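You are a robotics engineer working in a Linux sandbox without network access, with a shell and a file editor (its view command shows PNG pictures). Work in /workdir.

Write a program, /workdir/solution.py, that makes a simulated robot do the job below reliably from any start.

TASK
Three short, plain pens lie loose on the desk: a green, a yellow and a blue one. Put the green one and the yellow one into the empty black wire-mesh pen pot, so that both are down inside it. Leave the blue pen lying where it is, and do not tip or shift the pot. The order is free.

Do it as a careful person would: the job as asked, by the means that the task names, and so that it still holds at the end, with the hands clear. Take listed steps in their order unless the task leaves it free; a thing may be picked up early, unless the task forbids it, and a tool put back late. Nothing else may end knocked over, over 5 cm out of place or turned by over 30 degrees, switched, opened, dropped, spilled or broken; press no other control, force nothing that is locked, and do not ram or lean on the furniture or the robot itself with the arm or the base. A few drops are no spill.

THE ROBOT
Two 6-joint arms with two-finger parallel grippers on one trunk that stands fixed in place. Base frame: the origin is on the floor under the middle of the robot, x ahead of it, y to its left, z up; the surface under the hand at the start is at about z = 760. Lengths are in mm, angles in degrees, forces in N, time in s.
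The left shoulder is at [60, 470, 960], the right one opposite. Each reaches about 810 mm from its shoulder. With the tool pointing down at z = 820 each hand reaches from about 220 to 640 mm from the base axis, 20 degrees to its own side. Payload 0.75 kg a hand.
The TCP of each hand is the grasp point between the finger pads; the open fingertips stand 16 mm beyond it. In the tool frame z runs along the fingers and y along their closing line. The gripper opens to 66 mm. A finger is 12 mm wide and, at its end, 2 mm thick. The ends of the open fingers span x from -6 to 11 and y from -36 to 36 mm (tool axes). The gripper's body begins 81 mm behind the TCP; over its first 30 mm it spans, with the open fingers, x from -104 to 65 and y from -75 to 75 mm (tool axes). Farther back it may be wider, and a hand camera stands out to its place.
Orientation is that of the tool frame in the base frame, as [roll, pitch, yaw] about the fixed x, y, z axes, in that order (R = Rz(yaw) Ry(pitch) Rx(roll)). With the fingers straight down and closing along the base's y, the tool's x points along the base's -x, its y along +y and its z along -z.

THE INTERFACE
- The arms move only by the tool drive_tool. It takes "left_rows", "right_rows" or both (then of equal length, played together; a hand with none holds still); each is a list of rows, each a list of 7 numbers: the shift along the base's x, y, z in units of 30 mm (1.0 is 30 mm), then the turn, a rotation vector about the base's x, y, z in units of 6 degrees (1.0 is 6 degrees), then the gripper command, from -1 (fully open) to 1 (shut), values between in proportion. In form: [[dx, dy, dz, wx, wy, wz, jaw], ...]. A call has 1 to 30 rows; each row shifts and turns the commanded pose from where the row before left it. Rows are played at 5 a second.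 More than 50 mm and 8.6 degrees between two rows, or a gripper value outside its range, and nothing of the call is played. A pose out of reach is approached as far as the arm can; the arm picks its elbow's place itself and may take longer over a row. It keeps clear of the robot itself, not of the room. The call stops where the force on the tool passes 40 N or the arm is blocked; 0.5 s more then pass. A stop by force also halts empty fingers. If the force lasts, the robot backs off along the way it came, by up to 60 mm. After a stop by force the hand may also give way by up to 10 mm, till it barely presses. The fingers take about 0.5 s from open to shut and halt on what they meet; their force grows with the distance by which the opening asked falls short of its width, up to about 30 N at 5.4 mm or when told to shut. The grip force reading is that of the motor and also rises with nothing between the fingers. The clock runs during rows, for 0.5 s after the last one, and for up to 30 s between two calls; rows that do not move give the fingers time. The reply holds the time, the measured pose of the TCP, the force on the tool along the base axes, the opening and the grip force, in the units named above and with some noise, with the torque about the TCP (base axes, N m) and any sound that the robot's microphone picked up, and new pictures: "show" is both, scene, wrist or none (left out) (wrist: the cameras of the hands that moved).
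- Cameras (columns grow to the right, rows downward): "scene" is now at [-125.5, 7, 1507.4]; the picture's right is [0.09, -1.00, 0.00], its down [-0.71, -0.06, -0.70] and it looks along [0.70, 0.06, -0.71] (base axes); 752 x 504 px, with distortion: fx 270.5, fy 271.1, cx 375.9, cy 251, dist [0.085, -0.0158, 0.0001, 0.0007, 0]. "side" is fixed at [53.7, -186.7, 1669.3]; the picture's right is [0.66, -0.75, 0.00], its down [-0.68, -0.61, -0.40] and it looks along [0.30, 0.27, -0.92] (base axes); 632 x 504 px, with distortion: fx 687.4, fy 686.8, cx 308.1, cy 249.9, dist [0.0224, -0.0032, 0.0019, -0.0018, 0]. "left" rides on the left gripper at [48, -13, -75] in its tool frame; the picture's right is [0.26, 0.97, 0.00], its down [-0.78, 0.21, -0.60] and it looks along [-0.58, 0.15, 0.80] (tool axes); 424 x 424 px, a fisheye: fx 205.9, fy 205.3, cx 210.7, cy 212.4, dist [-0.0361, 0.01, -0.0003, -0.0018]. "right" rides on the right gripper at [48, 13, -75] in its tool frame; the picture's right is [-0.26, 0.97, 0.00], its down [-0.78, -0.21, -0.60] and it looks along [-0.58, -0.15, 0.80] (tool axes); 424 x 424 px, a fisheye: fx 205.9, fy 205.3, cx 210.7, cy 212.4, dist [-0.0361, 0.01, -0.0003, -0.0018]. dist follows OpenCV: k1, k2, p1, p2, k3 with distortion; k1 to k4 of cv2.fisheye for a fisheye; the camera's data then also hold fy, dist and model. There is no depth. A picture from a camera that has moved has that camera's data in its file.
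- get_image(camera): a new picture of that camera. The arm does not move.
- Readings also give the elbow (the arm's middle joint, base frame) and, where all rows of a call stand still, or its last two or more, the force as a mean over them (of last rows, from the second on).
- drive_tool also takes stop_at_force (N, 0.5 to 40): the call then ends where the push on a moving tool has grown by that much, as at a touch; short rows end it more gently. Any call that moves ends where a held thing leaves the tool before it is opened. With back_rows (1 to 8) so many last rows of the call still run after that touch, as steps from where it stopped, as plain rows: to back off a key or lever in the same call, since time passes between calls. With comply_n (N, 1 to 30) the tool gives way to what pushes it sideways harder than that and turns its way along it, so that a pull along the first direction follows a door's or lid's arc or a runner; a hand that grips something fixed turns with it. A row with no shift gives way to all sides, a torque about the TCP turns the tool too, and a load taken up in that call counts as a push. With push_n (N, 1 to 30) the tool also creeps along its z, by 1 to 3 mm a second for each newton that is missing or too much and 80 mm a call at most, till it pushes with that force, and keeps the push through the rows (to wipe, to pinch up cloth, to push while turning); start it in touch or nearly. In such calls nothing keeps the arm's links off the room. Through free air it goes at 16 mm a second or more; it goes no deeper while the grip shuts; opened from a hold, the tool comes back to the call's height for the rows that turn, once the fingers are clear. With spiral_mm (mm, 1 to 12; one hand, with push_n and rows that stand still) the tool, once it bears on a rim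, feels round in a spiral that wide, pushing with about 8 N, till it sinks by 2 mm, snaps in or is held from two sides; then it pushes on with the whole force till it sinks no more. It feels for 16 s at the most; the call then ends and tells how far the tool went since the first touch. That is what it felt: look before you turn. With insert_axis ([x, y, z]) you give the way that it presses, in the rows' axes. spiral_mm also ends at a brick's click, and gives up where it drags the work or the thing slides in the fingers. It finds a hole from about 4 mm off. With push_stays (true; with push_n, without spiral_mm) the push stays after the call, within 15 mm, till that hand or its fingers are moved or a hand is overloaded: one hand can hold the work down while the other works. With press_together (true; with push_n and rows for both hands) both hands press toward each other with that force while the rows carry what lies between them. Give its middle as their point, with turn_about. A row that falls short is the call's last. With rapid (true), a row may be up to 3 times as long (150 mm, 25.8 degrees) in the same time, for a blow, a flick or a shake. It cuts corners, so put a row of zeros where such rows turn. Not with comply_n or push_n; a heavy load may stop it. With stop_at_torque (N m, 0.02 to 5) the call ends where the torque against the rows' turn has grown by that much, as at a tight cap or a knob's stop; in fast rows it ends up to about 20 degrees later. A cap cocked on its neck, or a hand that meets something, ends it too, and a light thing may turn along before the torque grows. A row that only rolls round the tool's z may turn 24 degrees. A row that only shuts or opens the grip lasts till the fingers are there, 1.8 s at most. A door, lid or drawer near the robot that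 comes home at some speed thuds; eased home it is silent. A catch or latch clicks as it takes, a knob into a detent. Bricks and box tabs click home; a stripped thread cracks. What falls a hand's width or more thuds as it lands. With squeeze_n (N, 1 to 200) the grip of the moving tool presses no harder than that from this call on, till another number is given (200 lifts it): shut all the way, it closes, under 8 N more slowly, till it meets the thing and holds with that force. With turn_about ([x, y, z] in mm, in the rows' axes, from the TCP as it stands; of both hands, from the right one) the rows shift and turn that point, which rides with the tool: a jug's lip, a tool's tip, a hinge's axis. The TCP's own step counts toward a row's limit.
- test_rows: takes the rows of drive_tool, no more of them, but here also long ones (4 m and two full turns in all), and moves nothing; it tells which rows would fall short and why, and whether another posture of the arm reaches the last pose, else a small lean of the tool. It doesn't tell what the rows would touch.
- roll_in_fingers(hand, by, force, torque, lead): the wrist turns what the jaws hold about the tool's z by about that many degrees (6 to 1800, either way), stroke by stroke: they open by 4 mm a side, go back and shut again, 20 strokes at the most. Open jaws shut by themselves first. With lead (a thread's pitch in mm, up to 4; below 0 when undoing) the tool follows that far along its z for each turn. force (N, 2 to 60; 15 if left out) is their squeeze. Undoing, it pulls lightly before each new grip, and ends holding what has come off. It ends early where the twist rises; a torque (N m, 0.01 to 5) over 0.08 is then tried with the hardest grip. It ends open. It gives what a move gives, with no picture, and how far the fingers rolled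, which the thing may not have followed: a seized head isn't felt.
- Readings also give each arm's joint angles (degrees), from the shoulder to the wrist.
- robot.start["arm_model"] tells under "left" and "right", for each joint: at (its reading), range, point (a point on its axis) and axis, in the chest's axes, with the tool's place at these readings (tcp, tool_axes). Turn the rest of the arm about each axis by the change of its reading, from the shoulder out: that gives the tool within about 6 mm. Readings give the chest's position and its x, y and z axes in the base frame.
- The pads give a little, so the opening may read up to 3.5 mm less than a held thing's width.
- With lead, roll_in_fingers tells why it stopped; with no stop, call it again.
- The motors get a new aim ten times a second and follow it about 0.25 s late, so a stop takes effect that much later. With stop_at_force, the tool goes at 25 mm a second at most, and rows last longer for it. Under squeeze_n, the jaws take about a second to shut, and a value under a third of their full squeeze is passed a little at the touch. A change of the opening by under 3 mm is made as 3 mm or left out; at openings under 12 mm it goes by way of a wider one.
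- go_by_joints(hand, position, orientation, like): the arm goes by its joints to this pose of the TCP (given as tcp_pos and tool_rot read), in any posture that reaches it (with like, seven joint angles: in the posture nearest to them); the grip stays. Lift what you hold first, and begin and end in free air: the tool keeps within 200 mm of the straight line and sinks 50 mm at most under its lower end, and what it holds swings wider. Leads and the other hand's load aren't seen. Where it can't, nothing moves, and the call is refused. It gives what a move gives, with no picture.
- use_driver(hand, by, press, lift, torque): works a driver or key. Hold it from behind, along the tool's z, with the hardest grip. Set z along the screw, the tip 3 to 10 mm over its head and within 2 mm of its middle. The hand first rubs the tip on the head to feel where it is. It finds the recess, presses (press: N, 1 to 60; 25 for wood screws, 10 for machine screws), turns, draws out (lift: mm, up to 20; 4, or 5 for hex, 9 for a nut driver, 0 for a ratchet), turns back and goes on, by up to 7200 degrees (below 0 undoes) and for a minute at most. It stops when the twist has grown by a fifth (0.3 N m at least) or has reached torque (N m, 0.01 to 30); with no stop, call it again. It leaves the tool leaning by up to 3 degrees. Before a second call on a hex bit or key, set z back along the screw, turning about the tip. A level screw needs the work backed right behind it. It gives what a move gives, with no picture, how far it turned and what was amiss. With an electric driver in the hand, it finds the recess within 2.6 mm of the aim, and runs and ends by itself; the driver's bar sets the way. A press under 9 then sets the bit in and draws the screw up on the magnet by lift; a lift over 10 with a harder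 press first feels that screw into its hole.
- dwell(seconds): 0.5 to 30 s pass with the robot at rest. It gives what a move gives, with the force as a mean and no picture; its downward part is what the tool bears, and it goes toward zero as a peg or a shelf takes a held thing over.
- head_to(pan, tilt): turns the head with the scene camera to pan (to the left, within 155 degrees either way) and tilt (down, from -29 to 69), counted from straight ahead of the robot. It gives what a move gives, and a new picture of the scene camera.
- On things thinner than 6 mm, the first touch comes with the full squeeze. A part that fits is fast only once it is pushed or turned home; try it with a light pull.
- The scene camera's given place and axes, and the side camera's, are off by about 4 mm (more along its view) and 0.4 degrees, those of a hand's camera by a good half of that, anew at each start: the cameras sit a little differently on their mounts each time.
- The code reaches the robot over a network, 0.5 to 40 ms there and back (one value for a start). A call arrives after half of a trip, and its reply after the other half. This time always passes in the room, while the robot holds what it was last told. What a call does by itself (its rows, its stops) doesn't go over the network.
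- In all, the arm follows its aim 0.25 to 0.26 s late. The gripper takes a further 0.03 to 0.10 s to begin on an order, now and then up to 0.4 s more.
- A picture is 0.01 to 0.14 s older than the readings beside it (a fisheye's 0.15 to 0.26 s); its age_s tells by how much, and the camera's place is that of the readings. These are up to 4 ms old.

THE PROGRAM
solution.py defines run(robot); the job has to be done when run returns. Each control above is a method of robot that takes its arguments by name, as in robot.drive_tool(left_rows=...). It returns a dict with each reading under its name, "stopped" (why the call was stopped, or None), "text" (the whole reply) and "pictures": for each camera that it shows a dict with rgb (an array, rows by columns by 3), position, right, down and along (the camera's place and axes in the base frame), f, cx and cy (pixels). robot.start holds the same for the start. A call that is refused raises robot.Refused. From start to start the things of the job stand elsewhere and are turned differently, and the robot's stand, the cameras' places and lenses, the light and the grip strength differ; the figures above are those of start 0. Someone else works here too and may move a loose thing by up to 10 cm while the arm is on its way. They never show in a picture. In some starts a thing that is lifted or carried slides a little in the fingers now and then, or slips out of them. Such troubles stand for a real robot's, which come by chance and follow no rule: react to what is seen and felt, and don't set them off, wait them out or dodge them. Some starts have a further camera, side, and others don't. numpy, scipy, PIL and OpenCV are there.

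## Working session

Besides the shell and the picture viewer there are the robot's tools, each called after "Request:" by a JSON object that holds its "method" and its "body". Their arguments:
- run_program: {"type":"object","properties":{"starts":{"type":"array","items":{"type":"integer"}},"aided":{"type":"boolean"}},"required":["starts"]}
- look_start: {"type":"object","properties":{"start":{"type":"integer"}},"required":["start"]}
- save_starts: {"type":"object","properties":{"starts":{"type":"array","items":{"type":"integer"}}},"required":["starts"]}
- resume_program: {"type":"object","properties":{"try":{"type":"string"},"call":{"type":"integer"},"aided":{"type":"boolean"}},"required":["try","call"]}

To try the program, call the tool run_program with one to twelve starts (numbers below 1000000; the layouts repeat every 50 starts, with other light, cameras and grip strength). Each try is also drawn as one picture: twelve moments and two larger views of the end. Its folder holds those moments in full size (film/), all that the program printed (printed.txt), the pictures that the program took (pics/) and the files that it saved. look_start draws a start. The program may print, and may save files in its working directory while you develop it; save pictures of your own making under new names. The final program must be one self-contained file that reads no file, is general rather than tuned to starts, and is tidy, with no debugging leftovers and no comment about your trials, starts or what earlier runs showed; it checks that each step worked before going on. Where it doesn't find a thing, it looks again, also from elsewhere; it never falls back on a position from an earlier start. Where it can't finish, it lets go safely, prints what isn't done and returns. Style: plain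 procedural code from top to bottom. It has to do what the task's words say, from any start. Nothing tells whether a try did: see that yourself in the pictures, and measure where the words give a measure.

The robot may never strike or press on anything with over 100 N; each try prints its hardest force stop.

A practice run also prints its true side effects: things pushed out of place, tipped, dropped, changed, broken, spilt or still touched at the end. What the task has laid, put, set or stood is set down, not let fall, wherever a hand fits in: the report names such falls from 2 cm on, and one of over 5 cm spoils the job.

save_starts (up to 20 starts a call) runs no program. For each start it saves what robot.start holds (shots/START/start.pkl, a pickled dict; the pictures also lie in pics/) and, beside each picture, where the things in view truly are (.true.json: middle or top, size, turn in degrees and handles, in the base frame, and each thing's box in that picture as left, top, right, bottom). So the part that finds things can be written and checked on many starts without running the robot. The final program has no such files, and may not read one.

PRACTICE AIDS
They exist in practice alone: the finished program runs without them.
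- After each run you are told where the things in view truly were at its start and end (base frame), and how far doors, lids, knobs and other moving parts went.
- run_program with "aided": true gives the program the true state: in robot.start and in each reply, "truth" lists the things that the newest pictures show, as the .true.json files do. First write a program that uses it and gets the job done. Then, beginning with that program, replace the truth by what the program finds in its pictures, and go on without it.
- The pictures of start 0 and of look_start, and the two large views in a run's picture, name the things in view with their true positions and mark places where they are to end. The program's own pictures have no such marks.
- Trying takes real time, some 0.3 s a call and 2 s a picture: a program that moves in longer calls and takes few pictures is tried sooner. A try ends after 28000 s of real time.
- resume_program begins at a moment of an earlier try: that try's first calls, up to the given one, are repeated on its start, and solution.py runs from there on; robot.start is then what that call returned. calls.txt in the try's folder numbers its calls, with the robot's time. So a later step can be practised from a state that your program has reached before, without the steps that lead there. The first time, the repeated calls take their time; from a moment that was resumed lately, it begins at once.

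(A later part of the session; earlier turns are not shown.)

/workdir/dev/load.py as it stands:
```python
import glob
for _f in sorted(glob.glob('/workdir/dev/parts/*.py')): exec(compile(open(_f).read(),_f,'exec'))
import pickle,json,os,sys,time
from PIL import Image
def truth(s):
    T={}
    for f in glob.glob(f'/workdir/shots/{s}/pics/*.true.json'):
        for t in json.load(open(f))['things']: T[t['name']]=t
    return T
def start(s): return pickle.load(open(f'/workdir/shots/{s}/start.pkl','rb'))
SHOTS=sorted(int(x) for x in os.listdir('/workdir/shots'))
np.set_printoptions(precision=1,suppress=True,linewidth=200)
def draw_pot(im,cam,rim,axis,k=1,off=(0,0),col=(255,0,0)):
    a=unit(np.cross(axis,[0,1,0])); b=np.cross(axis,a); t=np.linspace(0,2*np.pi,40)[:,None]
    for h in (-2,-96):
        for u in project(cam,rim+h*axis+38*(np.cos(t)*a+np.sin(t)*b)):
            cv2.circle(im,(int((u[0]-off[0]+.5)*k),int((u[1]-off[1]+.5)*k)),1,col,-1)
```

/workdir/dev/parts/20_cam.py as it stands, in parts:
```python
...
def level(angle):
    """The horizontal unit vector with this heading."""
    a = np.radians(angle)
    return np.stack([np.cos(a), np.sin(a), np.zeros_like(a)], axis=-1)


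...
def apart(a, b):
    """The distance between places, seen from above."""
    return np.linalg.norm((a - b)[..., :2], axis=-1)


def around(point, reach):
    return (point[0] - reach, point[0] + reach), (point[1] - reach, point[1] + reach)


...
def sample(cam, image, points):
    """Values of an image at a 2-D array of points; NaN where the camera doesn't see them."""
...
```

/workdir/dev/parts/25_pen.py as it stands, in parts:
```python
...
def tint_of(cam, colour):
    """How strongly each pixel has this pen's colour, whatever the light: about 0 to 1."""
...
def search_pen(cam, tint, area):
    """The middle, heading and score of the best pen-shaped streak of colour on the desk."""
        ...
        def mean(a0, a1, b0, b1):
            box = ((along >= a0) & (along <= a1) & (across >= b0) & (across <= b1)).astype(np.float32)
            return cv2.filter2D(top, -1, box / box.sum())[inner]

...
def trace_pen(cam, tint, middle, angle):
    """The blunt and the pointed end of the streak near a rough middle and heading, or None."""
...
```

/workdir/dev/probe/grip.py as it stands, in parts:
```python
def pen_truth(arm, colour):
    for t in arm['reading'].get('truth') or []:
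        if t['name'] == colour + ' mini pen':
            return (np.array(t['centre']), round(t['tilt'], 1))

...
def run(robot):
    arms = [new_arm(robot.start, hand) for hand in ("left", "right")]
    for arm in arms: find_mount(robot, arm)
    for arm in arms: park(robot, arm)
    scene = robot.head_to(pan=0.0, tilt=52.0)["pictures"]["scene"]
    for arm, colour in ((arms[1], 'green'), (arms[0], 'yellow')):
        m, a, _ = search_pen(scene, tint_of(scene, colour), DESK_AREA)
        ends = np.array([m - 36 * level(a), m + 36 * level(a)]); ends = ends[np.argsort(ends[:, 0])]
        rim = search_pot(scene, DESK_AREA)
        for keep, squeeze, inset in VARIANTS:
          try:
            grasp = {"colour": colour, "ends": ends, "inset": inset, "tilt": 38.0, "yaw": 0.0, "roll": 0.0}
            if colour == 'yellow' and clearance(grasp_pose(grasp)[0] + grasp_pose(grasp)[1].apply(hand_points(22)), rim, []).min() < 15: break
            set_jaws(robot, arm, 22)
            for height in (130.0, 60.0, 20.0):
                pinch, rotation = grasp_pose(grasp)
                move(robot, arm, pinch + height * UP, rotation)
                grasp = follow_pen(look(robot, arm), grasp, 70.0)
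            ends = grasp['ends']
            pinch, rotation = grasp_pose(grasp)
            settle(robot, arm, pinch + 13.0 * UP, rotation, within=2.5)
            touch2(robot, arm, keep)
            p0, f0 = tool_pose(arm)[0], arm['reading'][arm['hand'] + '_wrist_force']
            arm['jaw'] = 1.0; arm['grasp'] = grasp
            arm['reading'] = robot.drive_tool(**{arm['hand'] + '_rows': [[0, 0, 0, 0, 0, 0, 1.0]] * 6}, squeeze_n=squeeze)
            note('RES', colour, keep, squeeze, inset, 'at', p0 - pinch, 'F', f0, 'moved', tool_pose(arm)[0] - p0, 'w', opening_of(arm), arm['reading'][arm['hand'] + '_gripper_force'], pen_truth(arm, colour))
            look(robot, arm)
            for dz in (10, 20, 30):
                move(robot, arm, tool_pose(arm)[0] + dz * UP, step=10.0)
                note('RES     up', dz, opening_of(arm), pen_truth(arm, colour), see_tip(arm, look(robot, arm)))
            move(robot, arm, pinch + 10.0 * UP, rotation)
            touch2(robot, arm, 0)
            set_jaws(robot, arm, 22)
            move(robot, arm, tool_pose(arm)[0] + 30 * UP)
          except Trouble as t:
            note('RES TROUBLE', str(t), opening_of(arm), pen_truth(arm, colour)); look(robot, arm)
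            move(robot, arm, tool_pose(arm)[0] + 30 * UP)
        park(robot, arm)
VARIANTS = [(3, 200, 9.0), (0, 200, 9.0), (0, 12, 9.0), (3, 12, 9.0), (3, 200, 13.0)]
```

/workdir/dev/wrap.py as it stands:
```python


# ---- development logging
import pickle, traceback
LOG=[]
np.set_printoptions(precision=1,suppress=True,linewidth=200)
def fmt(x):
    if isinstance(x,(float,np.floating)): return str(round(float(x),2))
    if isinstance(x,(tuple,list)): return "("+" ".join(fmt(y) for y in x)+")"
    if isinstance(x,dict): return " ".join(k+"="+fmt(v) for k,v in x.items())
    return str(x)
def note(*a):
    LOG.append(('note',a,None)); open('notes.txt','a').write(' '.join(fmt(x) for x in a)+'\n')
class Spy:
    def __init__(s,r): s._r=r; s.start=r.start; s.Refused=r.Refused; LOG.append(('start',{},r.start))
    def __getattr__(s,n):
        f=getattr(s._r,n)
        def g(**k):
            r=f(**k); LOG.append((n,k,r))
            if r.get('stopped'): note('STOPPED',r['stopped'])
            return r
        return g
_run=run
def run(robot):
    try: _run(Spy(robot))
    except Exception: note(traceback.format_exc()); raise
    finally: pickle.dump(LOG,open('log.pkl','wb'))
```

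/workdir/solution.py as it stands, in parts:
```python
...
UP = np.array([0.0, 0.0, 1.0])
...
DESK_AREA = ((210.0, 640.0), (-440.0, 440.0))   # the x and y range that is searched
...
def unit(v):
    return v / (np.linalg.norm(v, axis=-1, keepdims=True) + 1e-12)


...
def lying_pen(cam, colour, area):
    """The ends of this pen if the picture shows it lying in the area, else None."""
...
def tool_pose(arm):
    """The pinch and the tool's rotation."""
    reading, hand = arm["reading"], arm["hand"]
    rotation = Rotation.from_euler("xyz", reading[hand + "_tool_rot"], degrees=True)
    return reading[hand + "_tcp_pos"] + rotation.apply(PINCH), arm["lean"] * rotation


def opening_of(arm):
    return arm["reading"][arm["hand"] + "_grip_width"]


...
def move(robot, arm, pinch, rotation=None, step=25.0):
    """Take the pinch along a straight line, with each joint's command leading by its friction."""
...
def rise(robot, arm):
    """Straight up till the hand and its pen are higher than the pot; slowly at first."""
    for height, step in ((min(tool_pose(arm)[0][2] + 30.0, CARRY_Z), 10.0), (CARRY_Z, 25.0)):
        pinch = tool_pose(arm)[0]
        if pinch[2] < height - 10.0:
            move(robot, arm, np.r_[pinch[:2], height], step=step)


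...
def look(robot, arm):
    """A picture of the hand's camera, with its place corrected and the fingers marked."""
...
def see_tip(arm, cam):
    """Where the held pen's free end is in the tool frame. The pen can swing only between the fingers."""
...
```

```bash
cd /workdir && for s in 4 5; do grep "RES\|Error" runs/018_start$s/notes.txt | cut -c1-190; done
```

```text
RES green 3 200 9.0 at [0.5 2.7 3.5] F (-7.8 -9.5 11.8) moved [ 1.2 -1.2 -0.2] w 5.4 33.1 ([ 400. -120.  764.] 90)
RES     up 10 5.4 ([ 399. -122.  766.] 90) [54.4  0.  45.6]
RES     up 20 5.4 ([ 399. -120.  786.] 90) [54.4  0.  45.6]
RES     up 30 5.4 ([ 399. -119.  811.] 77) [43.7  0.  55.9]
RES green 0 200 9.0 at [1.2 1.8 3.2] F (-1.5 -2.7 2.4) moved [-0.5 -0.4 -0.4] w 5.0 32.9 ([ 401. -118.  763.] 90)
RES     up 10 5.0 ([ 400. -119.  771.] 90) [55.2  0.  44.7]
RES     up 20 5.0 ([ 400. -117.  791.] 90) [54.4  0.  45.6]
RES     up 30 5.0 ([ 402. -117.  822.] 90) [54.4  0.  45.6]
RES green 0 12 9.0 at [1.5 2.5 3.2] F (-3.7 -3.5 3.7) moved [ 0.2 -0.2  0.1] w 5.8 14.8 ([ 402. -118.  763.] 90)
RES     up 10 5.8 ([ 400. -119.  768.] 90) [54.4  0.  45.6]
RES     up 20 5.8 ([ 401. -118.  789.] 90) [53.6  0.  46.6]
RES     up 30 5.8 ([ 402. -119.  820.] 90) [54.4  0.  45.6]
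RES green 3 12 9.0 at [1.9 1.6 3.5] F (-5.3 -7.0 8.6) moved [ 1.8 -1.1 -0.4] w 5.8 13.6 ([ 404. -118.  763.] 90)
RES     up 10 5.8 ([ 403. -121.  766.] 89) [53.6  0.  46.6]
RES     up 20 5.8 ([ 403. -119.  787.] 90) [54.4  0.  45.6]
RES     up 30 5.8 ([ 402. -117.  817.] 90) [52.8  0.  47.5]
RES green 3 200 13.0 at [1.3 4.1 3.3] F (-4.7 -5.4 8.9) moved [ 1.3 -0.3  0.4] w 5.0 33.1 ([ 404. -113.  763.] 90)
RES     up 10 5.0 ([ 402. -115.  765.] 90) [50.6  0.  44. ]
RES     up 20 5.0 ([ 402. -114.  786.] 90) [50.6  0.  44. ]
RES     up 30 5.0 ([ 403. -113.  814.] 86) [47.4  0.  47.4]
RES yellow 3 200 9.0 at [ 0.9 -1.9  3.9] F (-6.1 9.1 10.4) moved [ 1.5  0.3 -0.7] w 5.0 32.7 ([401. 120. 764.] 90)
RES     up 10 5.0 ([399. 121. 769.] 89) [55.2  0.  44.7]
RES     up 20 5.0 ([399. 119. 790.] 89) [55.2  0.  44.7]
RES     up 30 5.0 ([400. 117. 817.] 83) [50.2  0.  50.2]
RES TROUBLE the yellow pen isn't seen where it was 22.3 ([401. 121. 763.] 90)
RES TROUBLE the yellow pen isn't seen where it was 22.3 ([401. 121. 763.] 90)
RES TROUBLE the yellow pen isn't seen where it was 22.3 ([401. 121. 763.] 90)
RES TROUBLE the yellow pen isn't seen where it was 22.3 ([401. 121. 763.] 90)
RES green 3 200 9.0 at [ 0.6 -0.2 -0.3] F (-8.8 -10.6 10.0) moved [-0.3  1.2 -0.4] w 5.4 20.7 ([450. -69. 764.] 90)
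RES     up 10 5.4 ([449. -71. 766.] 90) [54.4  0.  45.6]
RES     up 20 5.4 ([448. -72. 785.] 89) [54.4  0.  45.6]
RES     up 30 5.4 ([446. -71. 812.] 88) [53.6  0.  46.6]
RES green 0 200 9.0 at [ 0.1  0.3 -0.2] F (-4.6 -7.4 5.8) moved [0.3 0.6 0.2] w 5.4 20.8 ([452. -67. 764.] 89)
RES     up 10 5.4 ([450. -69. 769.] 89) [54.4  0.  45.6]
RES     up 20 5.4 ([448. -72. 786.] 88) [53.6  0.  46.6]
RES     up 30 5.4 ([448. -69. 816.] 88) [53.6  0.  46.6]
RES green 0 12 9.0 at [-0.6  3.7  0.1] F (0.3 -2.3 1.1) moved [-0.7  0.4 -0.4] w 5.8 12.5 ([454. -62. 763.] 89)
RES     up 10 5.8 ([453. -64. 768.] 89) [54.4  0.  45.6]
RES     up 20 5.8 ([452. -64. 787.] 89) [54.4  0.  45.6]
RES     up 30 5.8 ([450. -65. 815.] 88) [54.4  0.  45.6]
RES green 3 12 9.0 at [1.4 0.5 0.1] F (-8.9 -11.2 9.8) moved [ 0.2  1.7 -0.5] w 5.6 13.2 ([460. -62. 763.] 89)
RES     up 10 5.8 ([458. -67. 764.] 87) [52.8  0.  47.5]
RES     up 20 5.8 ([457. -67. 783.] 87) [52.8  0.  47.5]
RES     up 30 5.8 ([456. -67. 811.] 87) [51.9  0.  48.4]
RES green 3 200 13.0 at [0.9 0.6 0.4] F (-4.7 -4.6 7.0) moved [0.4 0.9 0.2] w 5.4 21.1 ([461. -60. 764.] 89)
RES     up 10 5.4 ([458. -64. 766.] 89) [50.6  0.  44. ]
RES     up 20 5.4 ([458. -64. 785.] 89) [49.8  0.  44.8]
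RES     up 30 5.4 ([457. -64. 813.] 88) [50.6  0.  44. ]
```

```bash
cd /workdir && sed -n '115,134p;140,162p' runs/017_start5/calls.txt | tr '\n' ';'; echo; for s in 3 4; do grep -B3 -A3 "STOPPED" runs/017_start$s/notes.txt | cut -c1-150; done; grep -n "tip\|^shut" runs/017_start[34]/notes.txt; grep "pen yellow" runs/018_start4/notes.txt | tail -6
```

```text
115 262.9 s head_to;116 268.5 s drive_tool;117 268.5 s get_image;118 275.2 s drive_tool;119 276.6 s drive_tool;120 283.1 s drive_tool;121 285.6 s drive_tool;122 285.6 s get_image;123 287.7 s drive_tool;124 287.7 s get_image;125 289.8 s drive_tool;126 289.8 s get_image;127 291.9 s drive_tool;128 291.9 s get_image;129 293.8 s drive_tool;130 294.9 s drive_tool;131 296.0 s drive_tool;132 297.1 s drive_tool;133 298.2 s drive_tool;134 299.4 s drive_tool;140 308.1 s drive_tool;141 309.4 s drive_tool;142 316.0 s drive_tool;143 318.1 s drive_tool;144 319.1 s head_to;145 325.9 s drive_tool;146 325.9 s get_image;147 332.9 s drive_tool;148 334.5 s drive_tool;149 341.0 s drive_tool;150 343.7 s drive_tool;151 343.7 s get_image;152 345.9 s drive_tool;153 345.9 s get_image;154 348.0 s drive_tool;155 348.0 s get_image;156 350.2 s drive_tool;157 350.2 s get_image;158 351.9 s drive_tool;159 353.0 s drive_tool;160 354.1 s drive_tool;161 355.2 s drive_tool;162 356.4 s drive_tool;
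   touch [423.6 165.2 763.9] [-10.5, 7.1, 10.4]
   eased [423.6 165.2 763.9] [-7.8, 4.5, 6.6]
shut [424.3 165.8 764.5] 3.1 [-6.9, 5.8, 8.1]
STOPPED stopped in row 3 (left hand): the held thing left the tool; the commanded pose is now the measured one
TROUBLE the left arm stopped: stopped in row 3 (left hand): the held thing left the tool; the commanded pose is now the measured one
survey [335.  65. 858.] [406.  -70.  763.5] [402.  164.  763.5]
   pot [327.1  71.1 854.2] [-4.   3.5] 0.83
   touch [382.8 123.  767.4] [-6.8, 8.3, 14.1]
   eased [382.8 123.6 767. ] [-2.5, 2.7, 3.8]
shut [383.6 123.4 767.2] 5.4 [-0.1, 1.3, 3.1]
STOPPED stopped in row 6 (left hand): the held thing left the tool; the commanded pose is now the measured one
TROUBLE the left arm stopped: stopped in row 6 (left hand): the held thing left the tool; the commanded pose is now the measured one
survey [470. -30. 858.] [482.  -34.  763.5] [398.  110.  763.5]
   pot [448.4 -44.  857.1] [-1.6  0.4] 0.85
runs/017_start3/notes.txt:31:shut [424.3 165.8 764.5] 3.1 [-6.9, 5.8, 8.1]
runs/017_start3/notes.txt:99:shut [379.3 -79.9 767.2] 5.2 [-4.4, -6.0, 4.4]
runs/017_start3/notes.txt:100:   tip 0.38 49.0
runs/017_start3/notes.txt:104:   tip 0.4 49.0
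runs/017_start3/notes.txt:107:   tip 0.4 49.0
runs/017_start3/notes.txt:136:shut [423.9 164.5 762.1] 5.2 [12.3, -6.5, 4.8]
runs/017_start3/notes.txt:137:   tip 0.64 56.0
runs/017_start3/notes.txt:141:   tip 0.61 57.0
runs/017_start3/notes.txt:144:   tip 0.62 56.0
runs/017_start4/notes.txt:35:shut [ 387.6 -133.1  768.1] 5.0 [-3.4, -1.6, 5.4]
runs/017_start4/notes.txt:36:   tip 0.3 48.0
runs/017_start4/notes.txt:40:   tip 0.36 47.0
runs/017_start4/notes.txt:43:   tip 0.39 46.0
runs/017_start4/notes.txt:83:shut [383.6 123.4 767.2] 5.4 [-0.1, 1.3, 3.1]
runs/017_start4/notes.txt:111:shut [373.6 111.2 766.8] 5.0 [-2.2, 3.4, 2.8]
runs/017_start4/notes.txt:112:   tip 0.62 48.0
runs/017_start4/notes.txt:116:   tip 0.66 47.0
runs/017_start4/notes.txt:119:   tip 0.63 48.0
   pen yellow 0.51 ([445.2 105.1 763.5] 76.0 157.1)
   pen yellow 0.52 ([444.4  98.6 763.5] 77.0 156.5)
   pen yellow 0.1 None
   pen yellow 0.1 None
   pen yellow 0.12 None
   pen yellow 0.12 None
```

```bash
cd /workdir && python3 - <<'EOF'
s=open('dev/probe/grip.py').read()
s=s.replace("move(robot, arm, pinch + height * UP, rotation)","move(robot, arm, pinch + height * (UP - 0.35 * unit(grasp['ends'][1] - pinch) * (height > 30)), rotation)")
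s=s.replace("for dz in (10, 20, 30):\n                move(robot, arm, tool_pose(arm)[0] + dz * UP, step=10.0)\n                note('RES     up', dz, opening_of(arm), pen_truth(arm, colour), see_tip(arm, look(robot, arm)))",
"out=[]\n            for dz in (30, 40, 60, 60, -100):\n                move(robot, arm, tool_pose(arm)[0] + dz * UP, step=20.0)\n                t=see_tip(arm, look(robot, arm)); out.append((opening_of(arm), pen_truth(arm, colour)[1], round(np.degrees(np.arctan2(t[0],t[2])))))\n            note('RES     up', out)")
s=s.replace("note('RES TROUBLE', str(t),","note('RES TROUBLE', out, str(t)[-110:-50], tool_pose(arm)[0],").replace("          try:\n","          out=[]\n          try:\n")
s=s.replace("            move(robot, arm, tool_pose(arm)[0] + 30 * UP)\n        park","            rise(robot, arm); cam=look(robot,arm); e=lying_pen(cam,colour,DESK_AREA)\n            if e is not None: ends=e[np.argsort(e[:,0])]\n        park")
s=s.replace("VARIANTS = [(3, 200, 9.0), (0, 200, 9.0), (0, 12, 9.0), (3, 12, 9.0), (3, 200, 13.0)]","VARIANTS = [(0, 12, 9.0), (0, 200, 9.0), (3, 200, 9.0)] * 2")
s=s.replace("((arms[1], 'green'), (arms[0], 'yellow'))","((arms[1], 'green'),)")
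open('dev/probe/grip.py','w').write(s)
EOF
cat dev/parts/[1-6]*.py > solution.py; sed -n '/^def follow_pen/,/^def pick/p' dev/parts/70_task.py | head -n -1 >> solution.py; cat dev/probe/grip.py dev/wrap.py >> solution.py; python3 -m py_compile solution.py
```

```text
(no output)
```

Request:
{"method": "run_program", "body": {"starts": [0,4,5,7], "aided": true}}

```text
start 0: the program ran to its end; ended at 284 s after 243 calls; force stops 0; side effects: none; picture: runs/019_start0/film.png
truly, at the start (base frame, mm): green mini pen middle [400.0, -120.0, 763.0], turned -70.0 degrees; pen pot middle [356.0, 36.0, 809.0], turned -93.0 degrees; yellow mini pen middle [400.0, 120.0, 763.0], turned -110.0 degrees; blue mini pen middle [400.0, 220.0, 763.0], turned -110.0 degrees; floral pocket mirror middle [541.0, -145.0, 765.0], turned -130.0 degrees; cream note card middle [540.0, 190.0, 761.0], turned -90.0 degrees; paste brush middle [323.0, 400.0, 765.0], turned -90.0 degrees; lemon print bag clip lever middle [577.0, -268.0, 781.0], turned to -0.0 degrees (shut 0.0, open 20.0); lemon print bag clip middle [580.0, -267.0, 775.0], turned -69.0 degrees; order pad middle [585.0, 40.0, 764.0], turned -86.0 degrees; paper flower middle [590.0, 285.0, 760.0], turned -80.0 degrees; ink pad lid middle [534.0, 380.0, 775.0], turned to -0.0 degrees (shut 0.0, open 178.0); yellow flower magnet middle [636.0, -226.0, 783.0], turned -90.0 degrees; ink pad middle [534.0, 380.0, 767.0], turned -90.0 degrees; green note card middle [640.0, 190.0, 761.0], turned -90.0 degrees; long marker cap middle [571.0, -368.0, 775.0], turned 83.0 degrees
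truly, at the end (base frame, mm): green mini pen middle [401.0, -111.0, 763.0], turned -68.0 degrees; pen pot middle [356.0, 36.0, 809.0], turned -93.0 degrees; yellow mini pen middle [400.0, 120.0, 763.0], turned -110.0 degrees; paste brush middle [323.0, 400.0, 765.0], turned -90.0 degrees; blue mini pen middle [400.0, 220.0, 763.0], turned -110.0 degrees; ink pad lid middle [534.0, 380.0, 775.0], turned to -0.0 degrees (shut 0.0, open 178.0); ink pad middle [534.0, 380.0, 767.0], turned -90.0 degrees; lemon print bag clip lever middle [577.0, -268.0, 781.0], turned to -0.0 degrees (shut 0.0, open 20.0); rubber stamp middle [550.0, 490.0, 799.0], turned -90.0 degrees; grey floral bag clip lever middle [570.0, -232.0, 781.0], turned to -0.0 degrees (shut 0.0, open 20.0); cream note card middle [540.0, 190.0, 761.0], turned -90.0 degrees; lemon print bag clip middle [580.0, -267.0, 775.0], turned -69.0 degrees; paper flower middle [590.0, 285.0, 760.0], turned -80.0 degrees; lilac crystal pen middle [605.0, -352.0, 774.0], turned 85.0 degrees; floral pocket mirror middle [541.0, -145.0, 765.0], turned -130.0 degrees; teal highlighter middle [629.0, -320.0, 776.0], turned 82.0 degrees
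truly, parts that move: lemon print bag clip lever turns from 0 (shut) to 20 (open) degrees: -0 at the start, -0 to -0 on the way, -0 at the end; ink pad lid turns from 0 (shut) to 178 (open) degrees: -0 at the start, -0 to -0 on the way, -0 at the end; correction tape supply reel turns from 0 (shut) to 360 (open) degrees: -0 at the start, -0 to -0 on the way, -0 at the end; grey floral bag clip lever turns from 0 (shut) to 20 (open) degrees: -0 at the start, -0 to -0 on the way, -0 at the end

start 4: the program ran to its end; ended at 269 s after 223 calls; force stops 0; side effects: none; picture: runs/019_start4/film.png
truly, at the start (base frame, mm): green mini pen middle [400.0, -120.0, 763.0], turned -70.0 degrees; pen pot middle [453.0, -34.0, 809.0], turned -92.0 degrees; yellow mini pen middle [400.0, 120.0, 763.0], turned -110.0 degrees; blue mini pen middle [400.0, 220.0, 763.0], turned -110.0 degrees; floral pocket mirror middle [541.0, -145.0, 765.0], turned -130.0 degrees; cream note card middle [540.0, 190.0, 761.0], turned -90.0 degrees; order pad middle [585.0, 40.0, 764.0], turned -86.0 degrees; lemon print bag clip lever middle [577.0, -268.0, 781.0], turned to -0.0 degrees (shut 0.0, open 20.0); paste brush middle [323.0, 400.0, 765.0], turned -90.0 degrees; paper flower middle [590.0, 285.0, 760.0], turned -80.0 degrees; green note card middle [640.0, 190.0, 761.0], turned -90.0 degrees; long marker cap middle [571.0, -368.0, 775.0], turned 83.0 degrees; mint sticky note pad middle [654.0, -217.0, 774.0], turned -85.0 degrees; ink pad lid middle [534.0, 380.0, 775.0], turned to -0.0 degrees (shut 0.0, open 178.0); floral click pen middle [616.0, -306.0, 774.0], turned 85.0 degrees; ink pad middle [534.0, 380.0, 767.0], turned -90.0 degrees
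truly, at the end (base frame, mm): green mini pen middle [395.0, -121.0, 763.0], turned -69.0 degrees; pen pot middle [453.0, -34.0, 809.0], turned -92.0 degrees; yellow mini pen middle [400.0, 120.0, 763.0], turned -110.0 degrees; paste brush middle [323.0, 400.0, 765.0], turned -90.0 degrees; blue mini pen middle [400.0, 220.0, 763.0], turned -110.0 degrees; ink pad lid middle [534.0, 380.0, 775.0], turned to -0.0 degrees (shut 0.0, open 178.0); ink pad middle [534.0, 380.0, 767.0], turned -90.0 degrees; lemon print bag clip lever middle [577.0, -268.0, 781.0], turned to -0.0 degrees (shut 0.0, open 20.0); grey floral bag clip lever middle [570.0, -232.0, 781.0], turned to -0.0 degrees (shut 0.0, open 20.0); cream note card middle [540.0, 190.0, 761.0], turned -90.0 degrees; rubber stamp middle [550.0, 490.0, 799.0], turned -90.0 degrees; paper flower middle [590.0, 285.0, 760.0], turned -80.0 degrees; lilac crystal pen middle [605.0, -352.0, 774.0], turned 85.0 degrees; floral pocket mirror middle [541.0, -145.0, 765.0], turned -130.0 degrees; teal highlighter middle [629.0, -320.0, 776.0], turned 82.0 degrees; white pencil middle [625.0, -363.0, 774.0], turned 83.0 degrees
truly, parts that move: lemon print bag clip lever turns from 0 (shut) to 20 (open) degrees: -0 at the start, -0 to -0 on the way, -0 at the end; ink pad lid turns from 0 (shut) to 178 (open) degrees: -0 at the start, -0 to -0 on the way, -0 at the end; correction tape supply reel turns from 0 (shut) to 360 (open) degrees: -0 at the start, -0 to -0 on the way, -0 at the end; grey floral bag clip lever turns from 0 (shut) to 20 (open) degrees: -0 at the start, -0 to -0 on the way, -0 at the end

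start 5: the program ran to its end; ended at 255 s after 214 calls; force stops 0; side effects: none; picture: runs/019_start5/film.png
truly, at the start (base frame, mm): green mini pen middle [450.0, -70.0, 763.0], turned -70.0 degrees; pen pot middle [399.0, 99.0, 809.0], turned 75.0 degrees; yellow mini pen middle [450.0, 170.0, 763.0], turned -110.0 degrees; blue mini pen middle [450.0, 270.0, 763.0], turned -110.0 degrees; floral pocket mirror middle [591.0, -95.0, 765.0], turned -130.0 degrees; lemon print bag clip lever middle [627.0, -218.0, 781.0], turned to -0.0 degrees (shut 0.0, open 20.0); paste brush middle [373.0, 450.0, 765.0], turned -90.0 degrees; yellow flower magnet middle [686.0, -176.0, 783.0], turned -90.0 degrees; cream note card middle [590.0, 240.0, 761.0], turned -90.0 degrees; floral click pen middle [666.0, -256.0, 774.0], turned 85.0 degrees
truly, at the end (base frame, mm): green mini pen middle [422.0, -89.0, 763.0], turned 100.0 degrees; pen pot middle [399.0, 99.0, 809.0], turned 75.0 degrees; yellow mini pen middle [450.0, 170.0, 763.0], turned -110.0 degrees; paste brush middle [373.0, 450.0, 765.0], turned -90.0 degrees; blue mini pen middle [450.0, 270.0, 763.0], turned -110.0 degrees; ink pad lid middle [584.0, 430.0, 775.0], turned to -0.0 degrees (shut 0.0, open 178.0); ink pad middle [584.0, 430.0, 767.0], turned -90.0 degrees; cream note card middle [590.0, 240.0, 761.0], turned -90.0 degrees; paper flower middle [640.0, 335.0, 760.0], turned -80.0 degrees; lemon print bag clip lever middle [627.0, -218.0, 781.0], turned to -0.0 degrees (shut 0.0, open 20.0); grey floral bag clip lever middle [620.0, -182.0, 781.0], turned to -0.0 degrees (shut 0.0, open 20.0); rubber stamp middle [600.0, 540.0, 799.0], turned -90.0 degrees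; lilac crystal pen middle [655.0, -302.0, 774.0], turned 85.0 degrees; white pencil middle [675.0, -313.0, 774.0], turned 83.0 degrees; teal highlighter middle [679.0, -270.0, 776.0], turned 82.0 degrees; floral click pen middle [666.0, -256.0, 774.0], turned 85.0 degrees
truly, parts that move: lemon print bag clip lever turns from 0 (shut) to 20 (open) degrees: -0 at the start, -0 to -0 on the way, -0 at the end; ink pad lid turns from 0 (shut) to 178 (open) degrees: -0 at the start, -0 to -0 on the way, -0 at the end; correction tape supply reel turns from 0 (shut) to 360 (open) degrees: -0 at the start, -0 to -0 on the way, -0 at the end; correction tape takeup reel turns from 0 (shut) to 360 (open) degrees: -0 at the start, -0 to -0 on the way, -0 at the end; grey floral bag clip lever turns from 0 (shut) to 20 (open) degrees: -0 at the start, -0 to -0 on the way, -0 at the end

start 7: the program ran to its end; ended at 285 s after 238 calls; force stops 1, the hardest at 40 N; side effects: none; picture: runs/019_start7/film.png
truly, at the start (base frame, mm): green mini pen middle [400.0, -120.0, 763.0], turned -70.0 degrees; pen pot middle [340.0, 28.0, 809.0], turned 39.0 degrees; yellow mini pen middle [400.0, 120.0, 763.0], turned -110.0 degrees; blue mini pen middle [400.0, 220.0, 763.0], turned -110.0 degrees; floral pocket mirror middle [541.0, -145.0, 765.0], turned -130.0 degrees; cream note card middle [540.0, 190.0, 761.0], turned -90.0 degrees; grey floral bag clip lever middle [570.0, -232.0, 781.0], turned to -0.0 degrees (shut 0.0, open 20.0); grey floral bag clip middle [572.0, -230.0, 775.0], turned -55.0 degrees; lemon print bag clip lever middle [577.0, -268.0, 781.0], turned to -0.0 degrees (shut 0.0, open 20.0); paste brush middle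 [323.0, 400.0, 765.0], turned -90.0 degrees; order pad middle [585.0, 40.0, 764.0], turned -86.0 degrees; lemon print bag clip middle [580.0, -267.0, 775.0], turned -69.0 degrees; pink flower magnet middle [638.0, -202.0, 783.0], turned -90.0 degrees; yellow flower magnet middle [636.0, -226.0, 783.0], turned -90.0 degrees; paper flower middle [590.0, 285.0, 760.0], turned -80.0 degrees; ink pad lid middle [534.0, 380.0, 775.0], turned to -0.0 degrees (shut 0.0, open 178.0)
truly, at the end (base frame, mm): green mini pen middle [393.0, -122.0, 763.0], turned -67.0 degrees; pen pot middle [340.0, 28.0, 809.0], turned 39.0 degrees; yellow mini pen middle [400.0, 120.0, 763.0], turned -110.0 degrees; paste brush middle [323.0, 400.0, 765.0], turned -90.0 degrees; blue mini pen middle [400.0, 220.0, 763.0], turned -110.0 degrees; ink pad lid middle [534.0, 380.0, 775.0], turned to -0.0 degrees (shut 0.0, open 178.0); ink pad middle [534.0, 380.0, 767.0], turned -90.0 degrees; long marker cap middle [571.0, -368.0, 775.0], turned 83.0 degrees; lemon print bag clip lever middle [577.0, -268.0, 781.0], turned to -0.0 degrees (shut 0.0, open 20.0); grey floral bag clip lever middle [570.0, -232.0, 781.0], turned to -0.0 degrees (shut 0.0, open 20.0); rubber stamp middle [550.0, 490.0, 799.0], turned -90.0 degrees; cream note card middle [540.0, 190.0, 761.0], turned -90.0 degrees; lemon print bag clip middle [580.0, -267.0, 775.0], turned -69.0 degrees; grey floral bag clip middle [572.0, -230.0, 775.0], turned -55.0 degrees; paper flower middle [590.0, 285.0, 760.0], turned -80.0 degrees; lilac crystal pen middle [605.0, -352.0, 774.0], turned 85.0 degrees
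truly, parts that move: grey floral bag clip lever turns from 0 (shut) to 20 (open) degrees: -0 at the start, -0 to -0 on the way, -0 at the end; lemon print bag clip lever turns from 0 (shut) to 20 (open) degrees: -0 at the start, -0 to -0 on the way, -0 at the end; ink pad lid turns from 0 (shut) to 178 (open) degrees: -0 at the start, -0 to -0 on the way, -0 at the end
```

```bash
cd /workdir && for s in 0 4 5 7; do echo == $s; grep "RES\|Error" runs/019_start$s/notes.txt | sed 's/F (.*) moved/moved/' | cut -c1-190; done
```

```text
== 0
RES green 0 12 9.0 at [ 2.   2.6 -1.6] moved [-0.9  0.7 -0.1] w 5.6 12.2 ([ 399. -117.  764.] 90)
RES     up ((5.6 89 47) (5.6 88 47) (5.6 87 47) (5.6 84 45) (5.6 86 45))
RES green 0 200 9.0 at [ 1.1  2.3 -1.5] moved [-0.4  0.5 -0. ] w 5.2 30.0 ([ 399. -116.  764.] 89)
RES     up ((5.2 88 48) (5.2 87 48) (5.2 86 49) (5.2 86 48) (5.2 87 48))
RES green 3 200 9.0 at [ 1.   1.9 -2.1] moved [-0.6  1.3  0.3] w 5.3 30.0 ([ 399. -115.  764.] 88)
RES     up ((5.3 87 48) (5.2 86 48) (5.2 86 49) (5.2 85 48) (5.2 87 48))
RES green 0 12 9.0 at [ 0.5  1.7 -1.2] moved [-0.1  0.6 -0.1] w 5.6 12.5 ([ 399. -115.  764.] 89)
RES     up ((5.6 89 48) (5.6 88 48) (5.6 87 48) (5.6 86 49) (5.6 88 48))
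RES green 0 200 9.0 at [-0.2  2.8 -1.6] moved [-0.7  0.6 -0.1] w 5.3 29.9 ([ 397. -110.  764.] 89)
RES     up ((5.3 88 50) (5.2 85 48) (5.2 84 48) (5.2 84 47) (5.2 86 47))
RES green 3 200 9.0 at [ 1.5  2.  -1.4] moved [-1.6  1.6 -0. ] w 5.3 29.5 ([ 400. -108.  764.] 88)
RES     up ((5.3 87 49) (5.3 87 48) (5.3 86 48) (5.3 85 48) (5.3 87 47))
== 4
RES green 0 12 9.0 at [0.2 2.4 3. ] moved [ 0.4 -0.6  0.1] w 5.8 14.4 ([ 400. -119.  764.] 90)
RES     up ((5.8 90 50) (5.8 91 51) (5.8 92 50) (5.8 92 50) (5.8 92 50))
RES green 0 200 9.0 at [1.1 2.2 3. ] moved [0.5 0.2 0.3] w 5.4 32.5 ([ 401. -118.  764.] 89)
RES     up ((5.0 78 48) (4.7 79 37) (4.7 80 38) (4.7 80 38) (4.7 80 38))
RES green 3 200 9.0 at [2.1 1.9 3.4] moved [ 1.5 -0.2 -0.5] w 5.0 33.6 ([ 400. -120.  764.] 89)
RES     up ((5.0 90 49) (5.0 90 48) (5.0 91 47) (5.0 92 48) (5.0 91 48))
RES green 0 12 9.0 at [1.9 1.3 3.5] moved [ 1.2 -1.   0.6] w 5.8 13.9 ([ 399. -122.  764.] 90)
RES     up ((5.8 90 49) (5.8 90 49) (5.8 88 46) (5.8 86 43) (5.8 86 44))
RES green 0 200 9.0 at [1.4 2.7 3.4] moved [ 0.2 -0.3 -0.2] w 5.0 33.0 ([ 397. -121.  763.] 90)
RES     up ((5.0 90 49) (5.0 90 50) (5.0 91 50) (5.0 90 47) (5.0 89 46))
RES green 3 200 9.0 at [1.4 3.5 3.3] moved [ 1.3 -0.5  0.3] w 5.4 33.2 ([ 397. -119.  764.] 89)
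RES     up ((5.4 89 49) (5.4 90 49) (5.4 91 49) (5.0 84 42) (5.0 83 42))
== 5
RES green 0 12 9.0 at [ 1.5  1.5 -0.2] moved [0.2 0.7 0. ] w 5.8 12.9 ([449. -68. 763.] 90)
RES TROUBLE ((5.8 90 47)) opped: stopped in row 5 (right hand): the held thing left th [411.4 -69.8 830.6] 0.5 ([422. -92. 763.] 90)
RES green 0 200 9.0 at [ 1.4  1.2 -1.4] moved [0.3 0.8 0.3] w 5.4 21.1 ([423. -89. 764.] 89)
RES     up ((5.4 88 49) (5.4 88 48) (5.4 87 48) (5.4 87 48) (5.4 88 48))
RES green 3 200 9.0 at [ 0.8  2.  -2.2] moved [-0.6  1.1  0.1] w 5.4 21.1 ([421. -87. 763.] 89)
RES     up ((5.4 89 48) (5.4 88 48) (5.4 88 48) (5.4 87 48) (5.4 89 47))
RES green 0 12 9.0 at [ 2.4  1.5 -1.8] moved [-0.9  1.4 -0. ] w 5.8 12.6 ([423. -87. 763.] 90)
RES     up ((5.6 89 48) (5.6 89 47) (5.6 88 47) (5.6 88 47) (5.6 86 44))
RES green 0 200 9.0 at [1.6 2.8 2.3] moved [ 1.  -0.4  2.1] w 0.0 16.4 ([422. -89. 763.] 90)
RES TROUBLE ()  [380.4 -86.5 794.1] 0.0 ([422. -90. 763.] 90)
RES green 3 200 9.0 at [ 2.4  2.  -1.8] moved [ 0.7  1.9 -0.2] w 5.4 21.0 ([423. -85. 764.] 88)
RES     up ((5.4 87 47) (5.4 87 46) (5.4 86 47) (5.4 86 47) (5.4 87 47))
== 7
RES green 0 12 9.0 at [ 0.4  2.9 -0.5] moved [0.3 0.2 0.1] w 5.6 14.4 ([ 399. -118.  763.] 90)
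RES     up ((5.6 89 48) (5.6 89 48) (5.6 88 48) (5.6 88 48) (5.6 89 48))
RES green 0 200 9.0 at [ 2.5 -0.  -0.5] moved [ 1.1 -1.1 -0. ] w 5.1 33.5 ([ 402. -123.  764.] 89)
RES     up ((5.1 89 48) (5.1 88 47) (5.1 88 47) (5.1 87 47) (5.1 88 47))
RES green 3 200 9.0 at [ 1.6  1.3 -0.5] moved [ 1.2  0.  -0.3] w 5.1 33.0 ([ 399. -121.  764.] 90)
RES     up ((5.1 88 47) (5.1 89 47) (5.1 88 47) (5.1 88 47) (5.1 88 47))
RES green 0 12 9.0 at [ 1.8  1.2 -0.6] moved [ 1.2 -0.5  0.3] w 5.6 14.5 ([ 398. -122.  764.] 89)
RES     up ((5.6 88 47) (5.6 88 47) (5.6 88 47) (5.6 87 47) (5.6 88 47))
RES green 0 200 9.0 at [ 2.1  1.9 -0.6] moved [ 1.  -0.6 -0. ] w 5.1 33.0 ([ 395. -123.  763.] 90)
RES     up ((5.1 89 47) (5.1 89 46) (5.1 88 47) (5.1 88 47) (5.1 89 47))
RES green 3 200 9.0 at [ 1.1  2.8 -0.6] moved [ 1.6 -1.8 -0.2] w 7.4 0.1 ([ 395. -123.  763.] 90)
RES     up ((5.1 90 47) (5.1 89 47) (5.1 88 47) (5.1 88 47) (5.1 89 47))
```

```bash
cd /workdir && cat > dev/t2.py <<'EOF'
exec(open('/workdir/dev/load.py').read())
for run,which in (('019_start5',4),('019_start5',3),('019_start7',5)):
    L=pickle.load(open(f'/workdir/runs/{run}/log.pkl','rb'))
    idx=[i for i,(n,k,r) in enumerate(L) if n=='note' and k[0]=='RES'][which]
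    print(run,which)
    for n,k,r in L[idx-11:idx]:
        if n=='drive_tool':
            rows=np.array(k['right_rows']); arm={'hand':'right','reading':r,'lean':Rotation.identity()}
            print('  cmd',rows[:,:3].sum(0)*30,rows[:,3:6].sum(0)*6,'pinch',tool_pose(arm)[0],'F',r['right_wrist_force'],'j',np.array(r['right_joint angles'])[[0,1,3,4,5,6]],r['right_grip_width'])
EOF
python3 dev/t2.py
```

```text
019_start5 4
  cmd [ 21.    1.5 -41.9] [ 0.3  0.2 -0.4] pinch [379.5 -86.5 783. ] F [-7.1, -10.1, 5.7] j [ 62.   32.9 107.1 -66.6  31.6 -73.3] 21.6
  cmd [-2.  -5.3 -9.2] [-0.3  0.5 -0. ] pinch [380.7 -86.7 777.8] F [0.9, 5.0, 4.6] j [ 61.7  33.5 107.4 -68.6  30.5 -70.8] 21.6
  cmd [ 0.5  0.9 -2.3] [ 0.1 -0.1  0. ] pinch [380.3 -88.  774. ] F [-2.2, -2.4, 5.8] j [ 61.6  33.9 107.4 -68.7  30.5 -70.7] 21.6
  cmd [ 0.6  1.1 -2.1] [ 0.2 -0.1  0. ] pinch [380.1 -89.  769.7] F [-6.7, -9.3, 6.9] j [ 61.6  34.4 107.4 -68.9  30.4 -70.5] 21.6
  cmd [ 0.7  1.3 -2. ] [ 0.2 -0.1  0. ] pinch [380.5 -88.2 767.9] F [-7.5, -9.2, 7.1] j [ 61.6  34.8 107.1 -69.   30.4 -70.4] 21.6
  cmd [ 0.1  0.1 -2.9] [ 0. -0.  0.] pinch [381.7 -84.6 766.8] F [-0.9, 1.0, 5.7] j [ 61.5  35.2 107.  -71.2  29.5 -68.1] 21.6
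  cmd [0.  0.  3.1] [0. 0. 0.] pinch [381.  -85.2 765.8] F [-0.6, 0.6, 1.6] j [ 61.5  35.2 107.  -70.6  29.5 -68.8] 21.6
  cmd [0. 0. 0.] [0. 0. 0.] pinch [382.  -85.6 768. ] F [-2.0, -3.9, 3.2] j [ 61.4  35.  107.  -70.4  29.6 -69.3] 0.0
019_start5 3
  cmd [ 0.2 -1.5 -6.6] [-0.2  0.1 -0.3] pinch [379.9 -85.6 776.7] F [-4.7, -8.5, 5.1] j [ 61.9  33.7 106.9 -67.6  30.9 -72. ] 22.4
  cmd [-0. -0. -3.] [-0.  0.  0.] pinch [380.2 -86.4 773.7] F [-6.2, -10.8, 6.1] j [ 61.9  34.2 106.9 -68.   30.9 -71.5] 22.4
  cmd [-0. -0. -3.] [-0.  0.  0.] pinch [380.8 -86.6 771.4] F [-6.6, -7.5, 5.8] j [ 61.8  34.6 106.8 -68.9  30.9 -70.4] 22.4
  cmd [-0. -0. -3.] [-0.  0.  0.] pinch [380.6 -86.9 767.5] F [-6.5, -7.8, 6.3] j [ 61.8  35.2 106.8 -69.5  30.8 -69.7] 22.4
  cmd [-0. -0. -3.] [-0.  0.  0.] pinch [380.8 -87.  765.3] F [-6.2, -6.6, 6.4] j [ 61.8  35.5 106.7 -70.1  30.7 -69.1] 22.4
  cmd [-0. -0. -3.] [-0.  0.  0.] pinch [381.1 -86.9 762.1] F [-6.1, -9.7, 7.4] j [ 61.8  36.  106.7 -70.8  30.5 -68.4] 22.2
  cmd [-0. -0. -3.] [-0.  0.  0.] pinch [381.3 -86.4 761.8] F [-7.1, -10.8, 10.3] j [ 61.9  36.1 106.6 -71.3  30.5 -67.5] 21.8
  cmd [-0. -0. -3.] [-0.  0.  0.] pinch [381.9 -85.3 761.6] F [-9.4, -10.8, 13.8] j [ 61.9  36.2 106.6 -72.1  30.5 -66.8] 21.4
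  cmd [0.  0.  5.6] [0. 0. 0.] pinch [382.  -85.5 761.7] F [-2.3, -5.3, 5.5] j [ 61.9  36.2 106.6 -71.8  30.5 -67.3] 22.1
  cmd [0. 0. 0.] [0. 0. 0.] pinch [381.1 -84.2 761.7] F [0.1, 0.2, 2.3] j [ 61.9  36.2 106.4 -71.3  30.2 -67.6] 5.8
019_start7 5
  cmd [-0.5  0.6 -6.1] [-0.1 -0.5 -0.3] pinch [ 357.3 -129.2  777.1] F [-4.9, -8.7, 6.7] j [ 57.7  25.9 123.9 -99.9  19.3 -53.4] 22.2
  cmd [-0. -0. -3.] [ 0. -0.  0.] pinch [ 357.1 -128.5  774.2] F [-4.0, -6.9, 6.1] j [  57.8   26.5  123.8 -101.6   19.5  -51.7] 22.2
  cmd [-0. -0. -3.] [ 0. -0.  0.] pinch [ 356.9 -128.5  771.1] F [-4.3, -6.6, 7.5] j [  57.8   27.   123.8 -102.8   19.5  -50.4] 22.2
  cmd [-0. -0. -3.] [ 0. -0.  0.] pinch [ 357.2 -128.3  768.2] F [-3.3, -5.7, 6.0] j [  57.9   27.5  123.7 -104.1   19.7  -48.9] 22.2
  cmd [-0. -0. -3.] [ 0. -0.  0.] pinch [ 356.7 -128.   766.4] F [-1.3, -3.5, 5.7] j [  57.9   27.9  123.7 -105.5   19.8  -47.4] 22.2
  cmd [-0. -0. -3.] [ 0. -0.  0.] pinch [ 356.7 -127.7  763.1] F [-4.4, -5.3, 8.4] j [  57.9   28.5  123.7 -106.9   19.9  -46. ] 22.2
  cmd [-0. -0. -3.] [ 0. -0.  0.] pinch [ 357.2 -127.2  762.9] F [-5.9, -8.5, 12.4] j [  57.9   28.6  123.6 -107.7   20.1  -45.1] 22.4
  cmd [-0. -0. -3.] [ 0. -0.  0.] pinch [ 357.7 -126.3  763. ] F [-8.1, -8.8, 16.3] j [  58.    28.8  123.6 -109.    20.4  -43.7] 22.6
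  cmd [0.  0.  2.9] [0. 0. 0.] pinch [ 357.8 -126.4  762.9] F [-8.2, -8.3, 11.9] j [  58.    28.8  123.6 -108.8   20.4  -44.3] 22.2
  cmd [0. 0. 0.] [0. 0. 0.] pinch [ 359.4 -128.2  762.7] F [-1.6, -0.3, -1.4] j [  57.8   28.8  123.6 -108.2   20.6  -45.2] 7.4
```

```bash
cd /workdir && cat > dev/t_taper.py <<'EOF'
exec(open('/workdir/dev/load.py').read())
def note(*a): pass
rows=[]
for run in ['008_start0','008_start2','008_start3','008_start4','008_start5','008_start7','017_start0','018_start4','019_start5','019_start7']:
    L=pickle.load(open(f'/workdir/runs/{run}/log.pkl','rb')); T={}
    for n,k,r in L:
        if n=='note': continue
        for t in r.get('truth') or []: T[t['name']]=t
        if n=='drive_tool': rd=r
        if n=='get_image':
            h=k['camera']; arm={'hand':h,'reading':rd,'lean':Rotation.identity()}; pinch,rot=tool_pose(arm); cam=r['pictures'][h]
            if opening_of(arm)<18 or pinch[2]>850 or pinch[2]<772: continue
            colour='green' if pinch[1]<30 else 'yellow'; t=T[colour+' mini pen']
            if t['centre'][2]>765: continue
            tint=tint_of(cam,colour); m,a,sc=search_pen(cam,tint,around(pinch,60))
            e=trace_pen(cam,tint,m,a)
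            if e is None or sc<.15: continue
            if (e[1]-e[0])@level(t['yaw']+90)<0: e=e[::-1]
            d=unit(e[1]-e[0]); nrm=np.cross(UP,d); W=[]
            for end,s in ((e[0],1),(e[1],-1)):
                strip=np.nan_to_num(sample(cam,tint,end+s*np.arange(1,13.)[:,None,None]*d+np.arange(-7,7.1,.25)[:,None]*nrm))
                W.append((strip>0.5*strip.max(1,keepdims=True)).sum(1)*.25)
            rows.append((run,colour,round(pinch[2]-763),round(float(apart(*e))),W[0][:4].mean(),W[1][:4].mean(),W[0][8:].mean(),W[1][8:].mean(),(e[0]-pinch)@d))
for r in rows[::3]: print(r[:4],np.round(r[4:],1))
A=np.array([r[2:] for r in rows]); 
for lo,hi in ((0,28),(28,90)):
    B=A[(A[:,0]>=lo)&(A[:,0]<hi)]; print(lo,len(B),'blunt-pointed',np.sort(B[:,2]-B[:,3])[:5],'blunt',B[:,2].min(),'pointed',B[:,3].max())
EOF
python3 dev/t_taper.py
```

```text
('008_start0', 'green', 76, 76) [  7.7   5.8   8.8   7.3 -16.4]
('008_start0', 'yellow', 78, 76) [  8.1   5.9   8.3   7.4 -10.3]
('008_start2', 'green', 77, 73) [ 6.6  5.8  7.8  7.2 -8.9]
('008_start2', 'yellow', 76, 32) [  6.9   4.7   7.6   7.5 -39. ]
('008_start3', 'green', 76, 76) [ 7.4  5.6  7.6  7.2 -8.5]
('008_start3', 'yellow', 75, 74) [ 8.   5.8  7.8  7.3 -8.2]
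('008_start4', 'green', 77, 76) [ 7.3  5.8  8.2  7.5 -2.4]
('008_start4', 'yellow', 77, 77) [ 7.8  5.9  7.8  7.4 -7.6]
('008_start5', 'green', 77, 76) [  7.1   5.6   7.8   7.1 -15.3]
('008_start7', 'green', 76, 72) [  7.5   5.3   7.8   6.5 -10.1]
('008_start7', 'yellow', 76, 77) [ 7.9  6.1  8.   7.5 -9.4]
('017_start0', 'yellow', 71, 76) [7.9 6.1 8.2 7.7 0.7]
('017_start0', 'green', 19, 75) [  7.2   5.1   7.2   6.9 -14.6]
('018_start4', 'green', 68, 75) [ 8.2  5.8  8.6  7.6 -3.8]
('018_start4', 'green', 20, 77) [ 7.2  5.   7.8  7.1 -4.6]
('018_start4', 'green', 68, 75) [ 7.3  5.6  8.4  7.2 -7.5]
('018_start4', 'yellow', 19, 79) [ 7.6  5.4  7.7  6.7 -5.7]
('019_start5', 'green', 64, 73) [  5.8   7.5   7.2   6.8 -83.4]
('019_start5', 'green', 20, 75) [  4.6   6.7   6.6   7.1 -66.5]
('019_start5', 'green', 62, 74) [  5.1   7.3   7.1   7.5 -88. ]
('019_start5', 'green', 20, 73) [  5.    6.9   6.8   7.1 -65.3]
('019_start7', 'green', 60, 72) [ 7.6  5.4  7.7  6.6 10.5]
('019_start7', 'green', 20, 71) [ 6.6  4.6  6.8  6.4 -9.4]
('019_start7', 'green', 59, 73) [ 7.1  5.1  7.5  6.7 10.7]
('019_start7', 'green', 20, 70) [ 6.3  4.5  6.6  6.2 -8.8]
0 31 blunt-pointed [-2.2 -2.2 -2.1 -2.1 -1.9] blunt 4.5 pointed 6.875
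28 42 blunt-pointed [-2.2 -1.8 -1.8 -1.8 -1.6] blunt 5.0625 pointed 7.625
```

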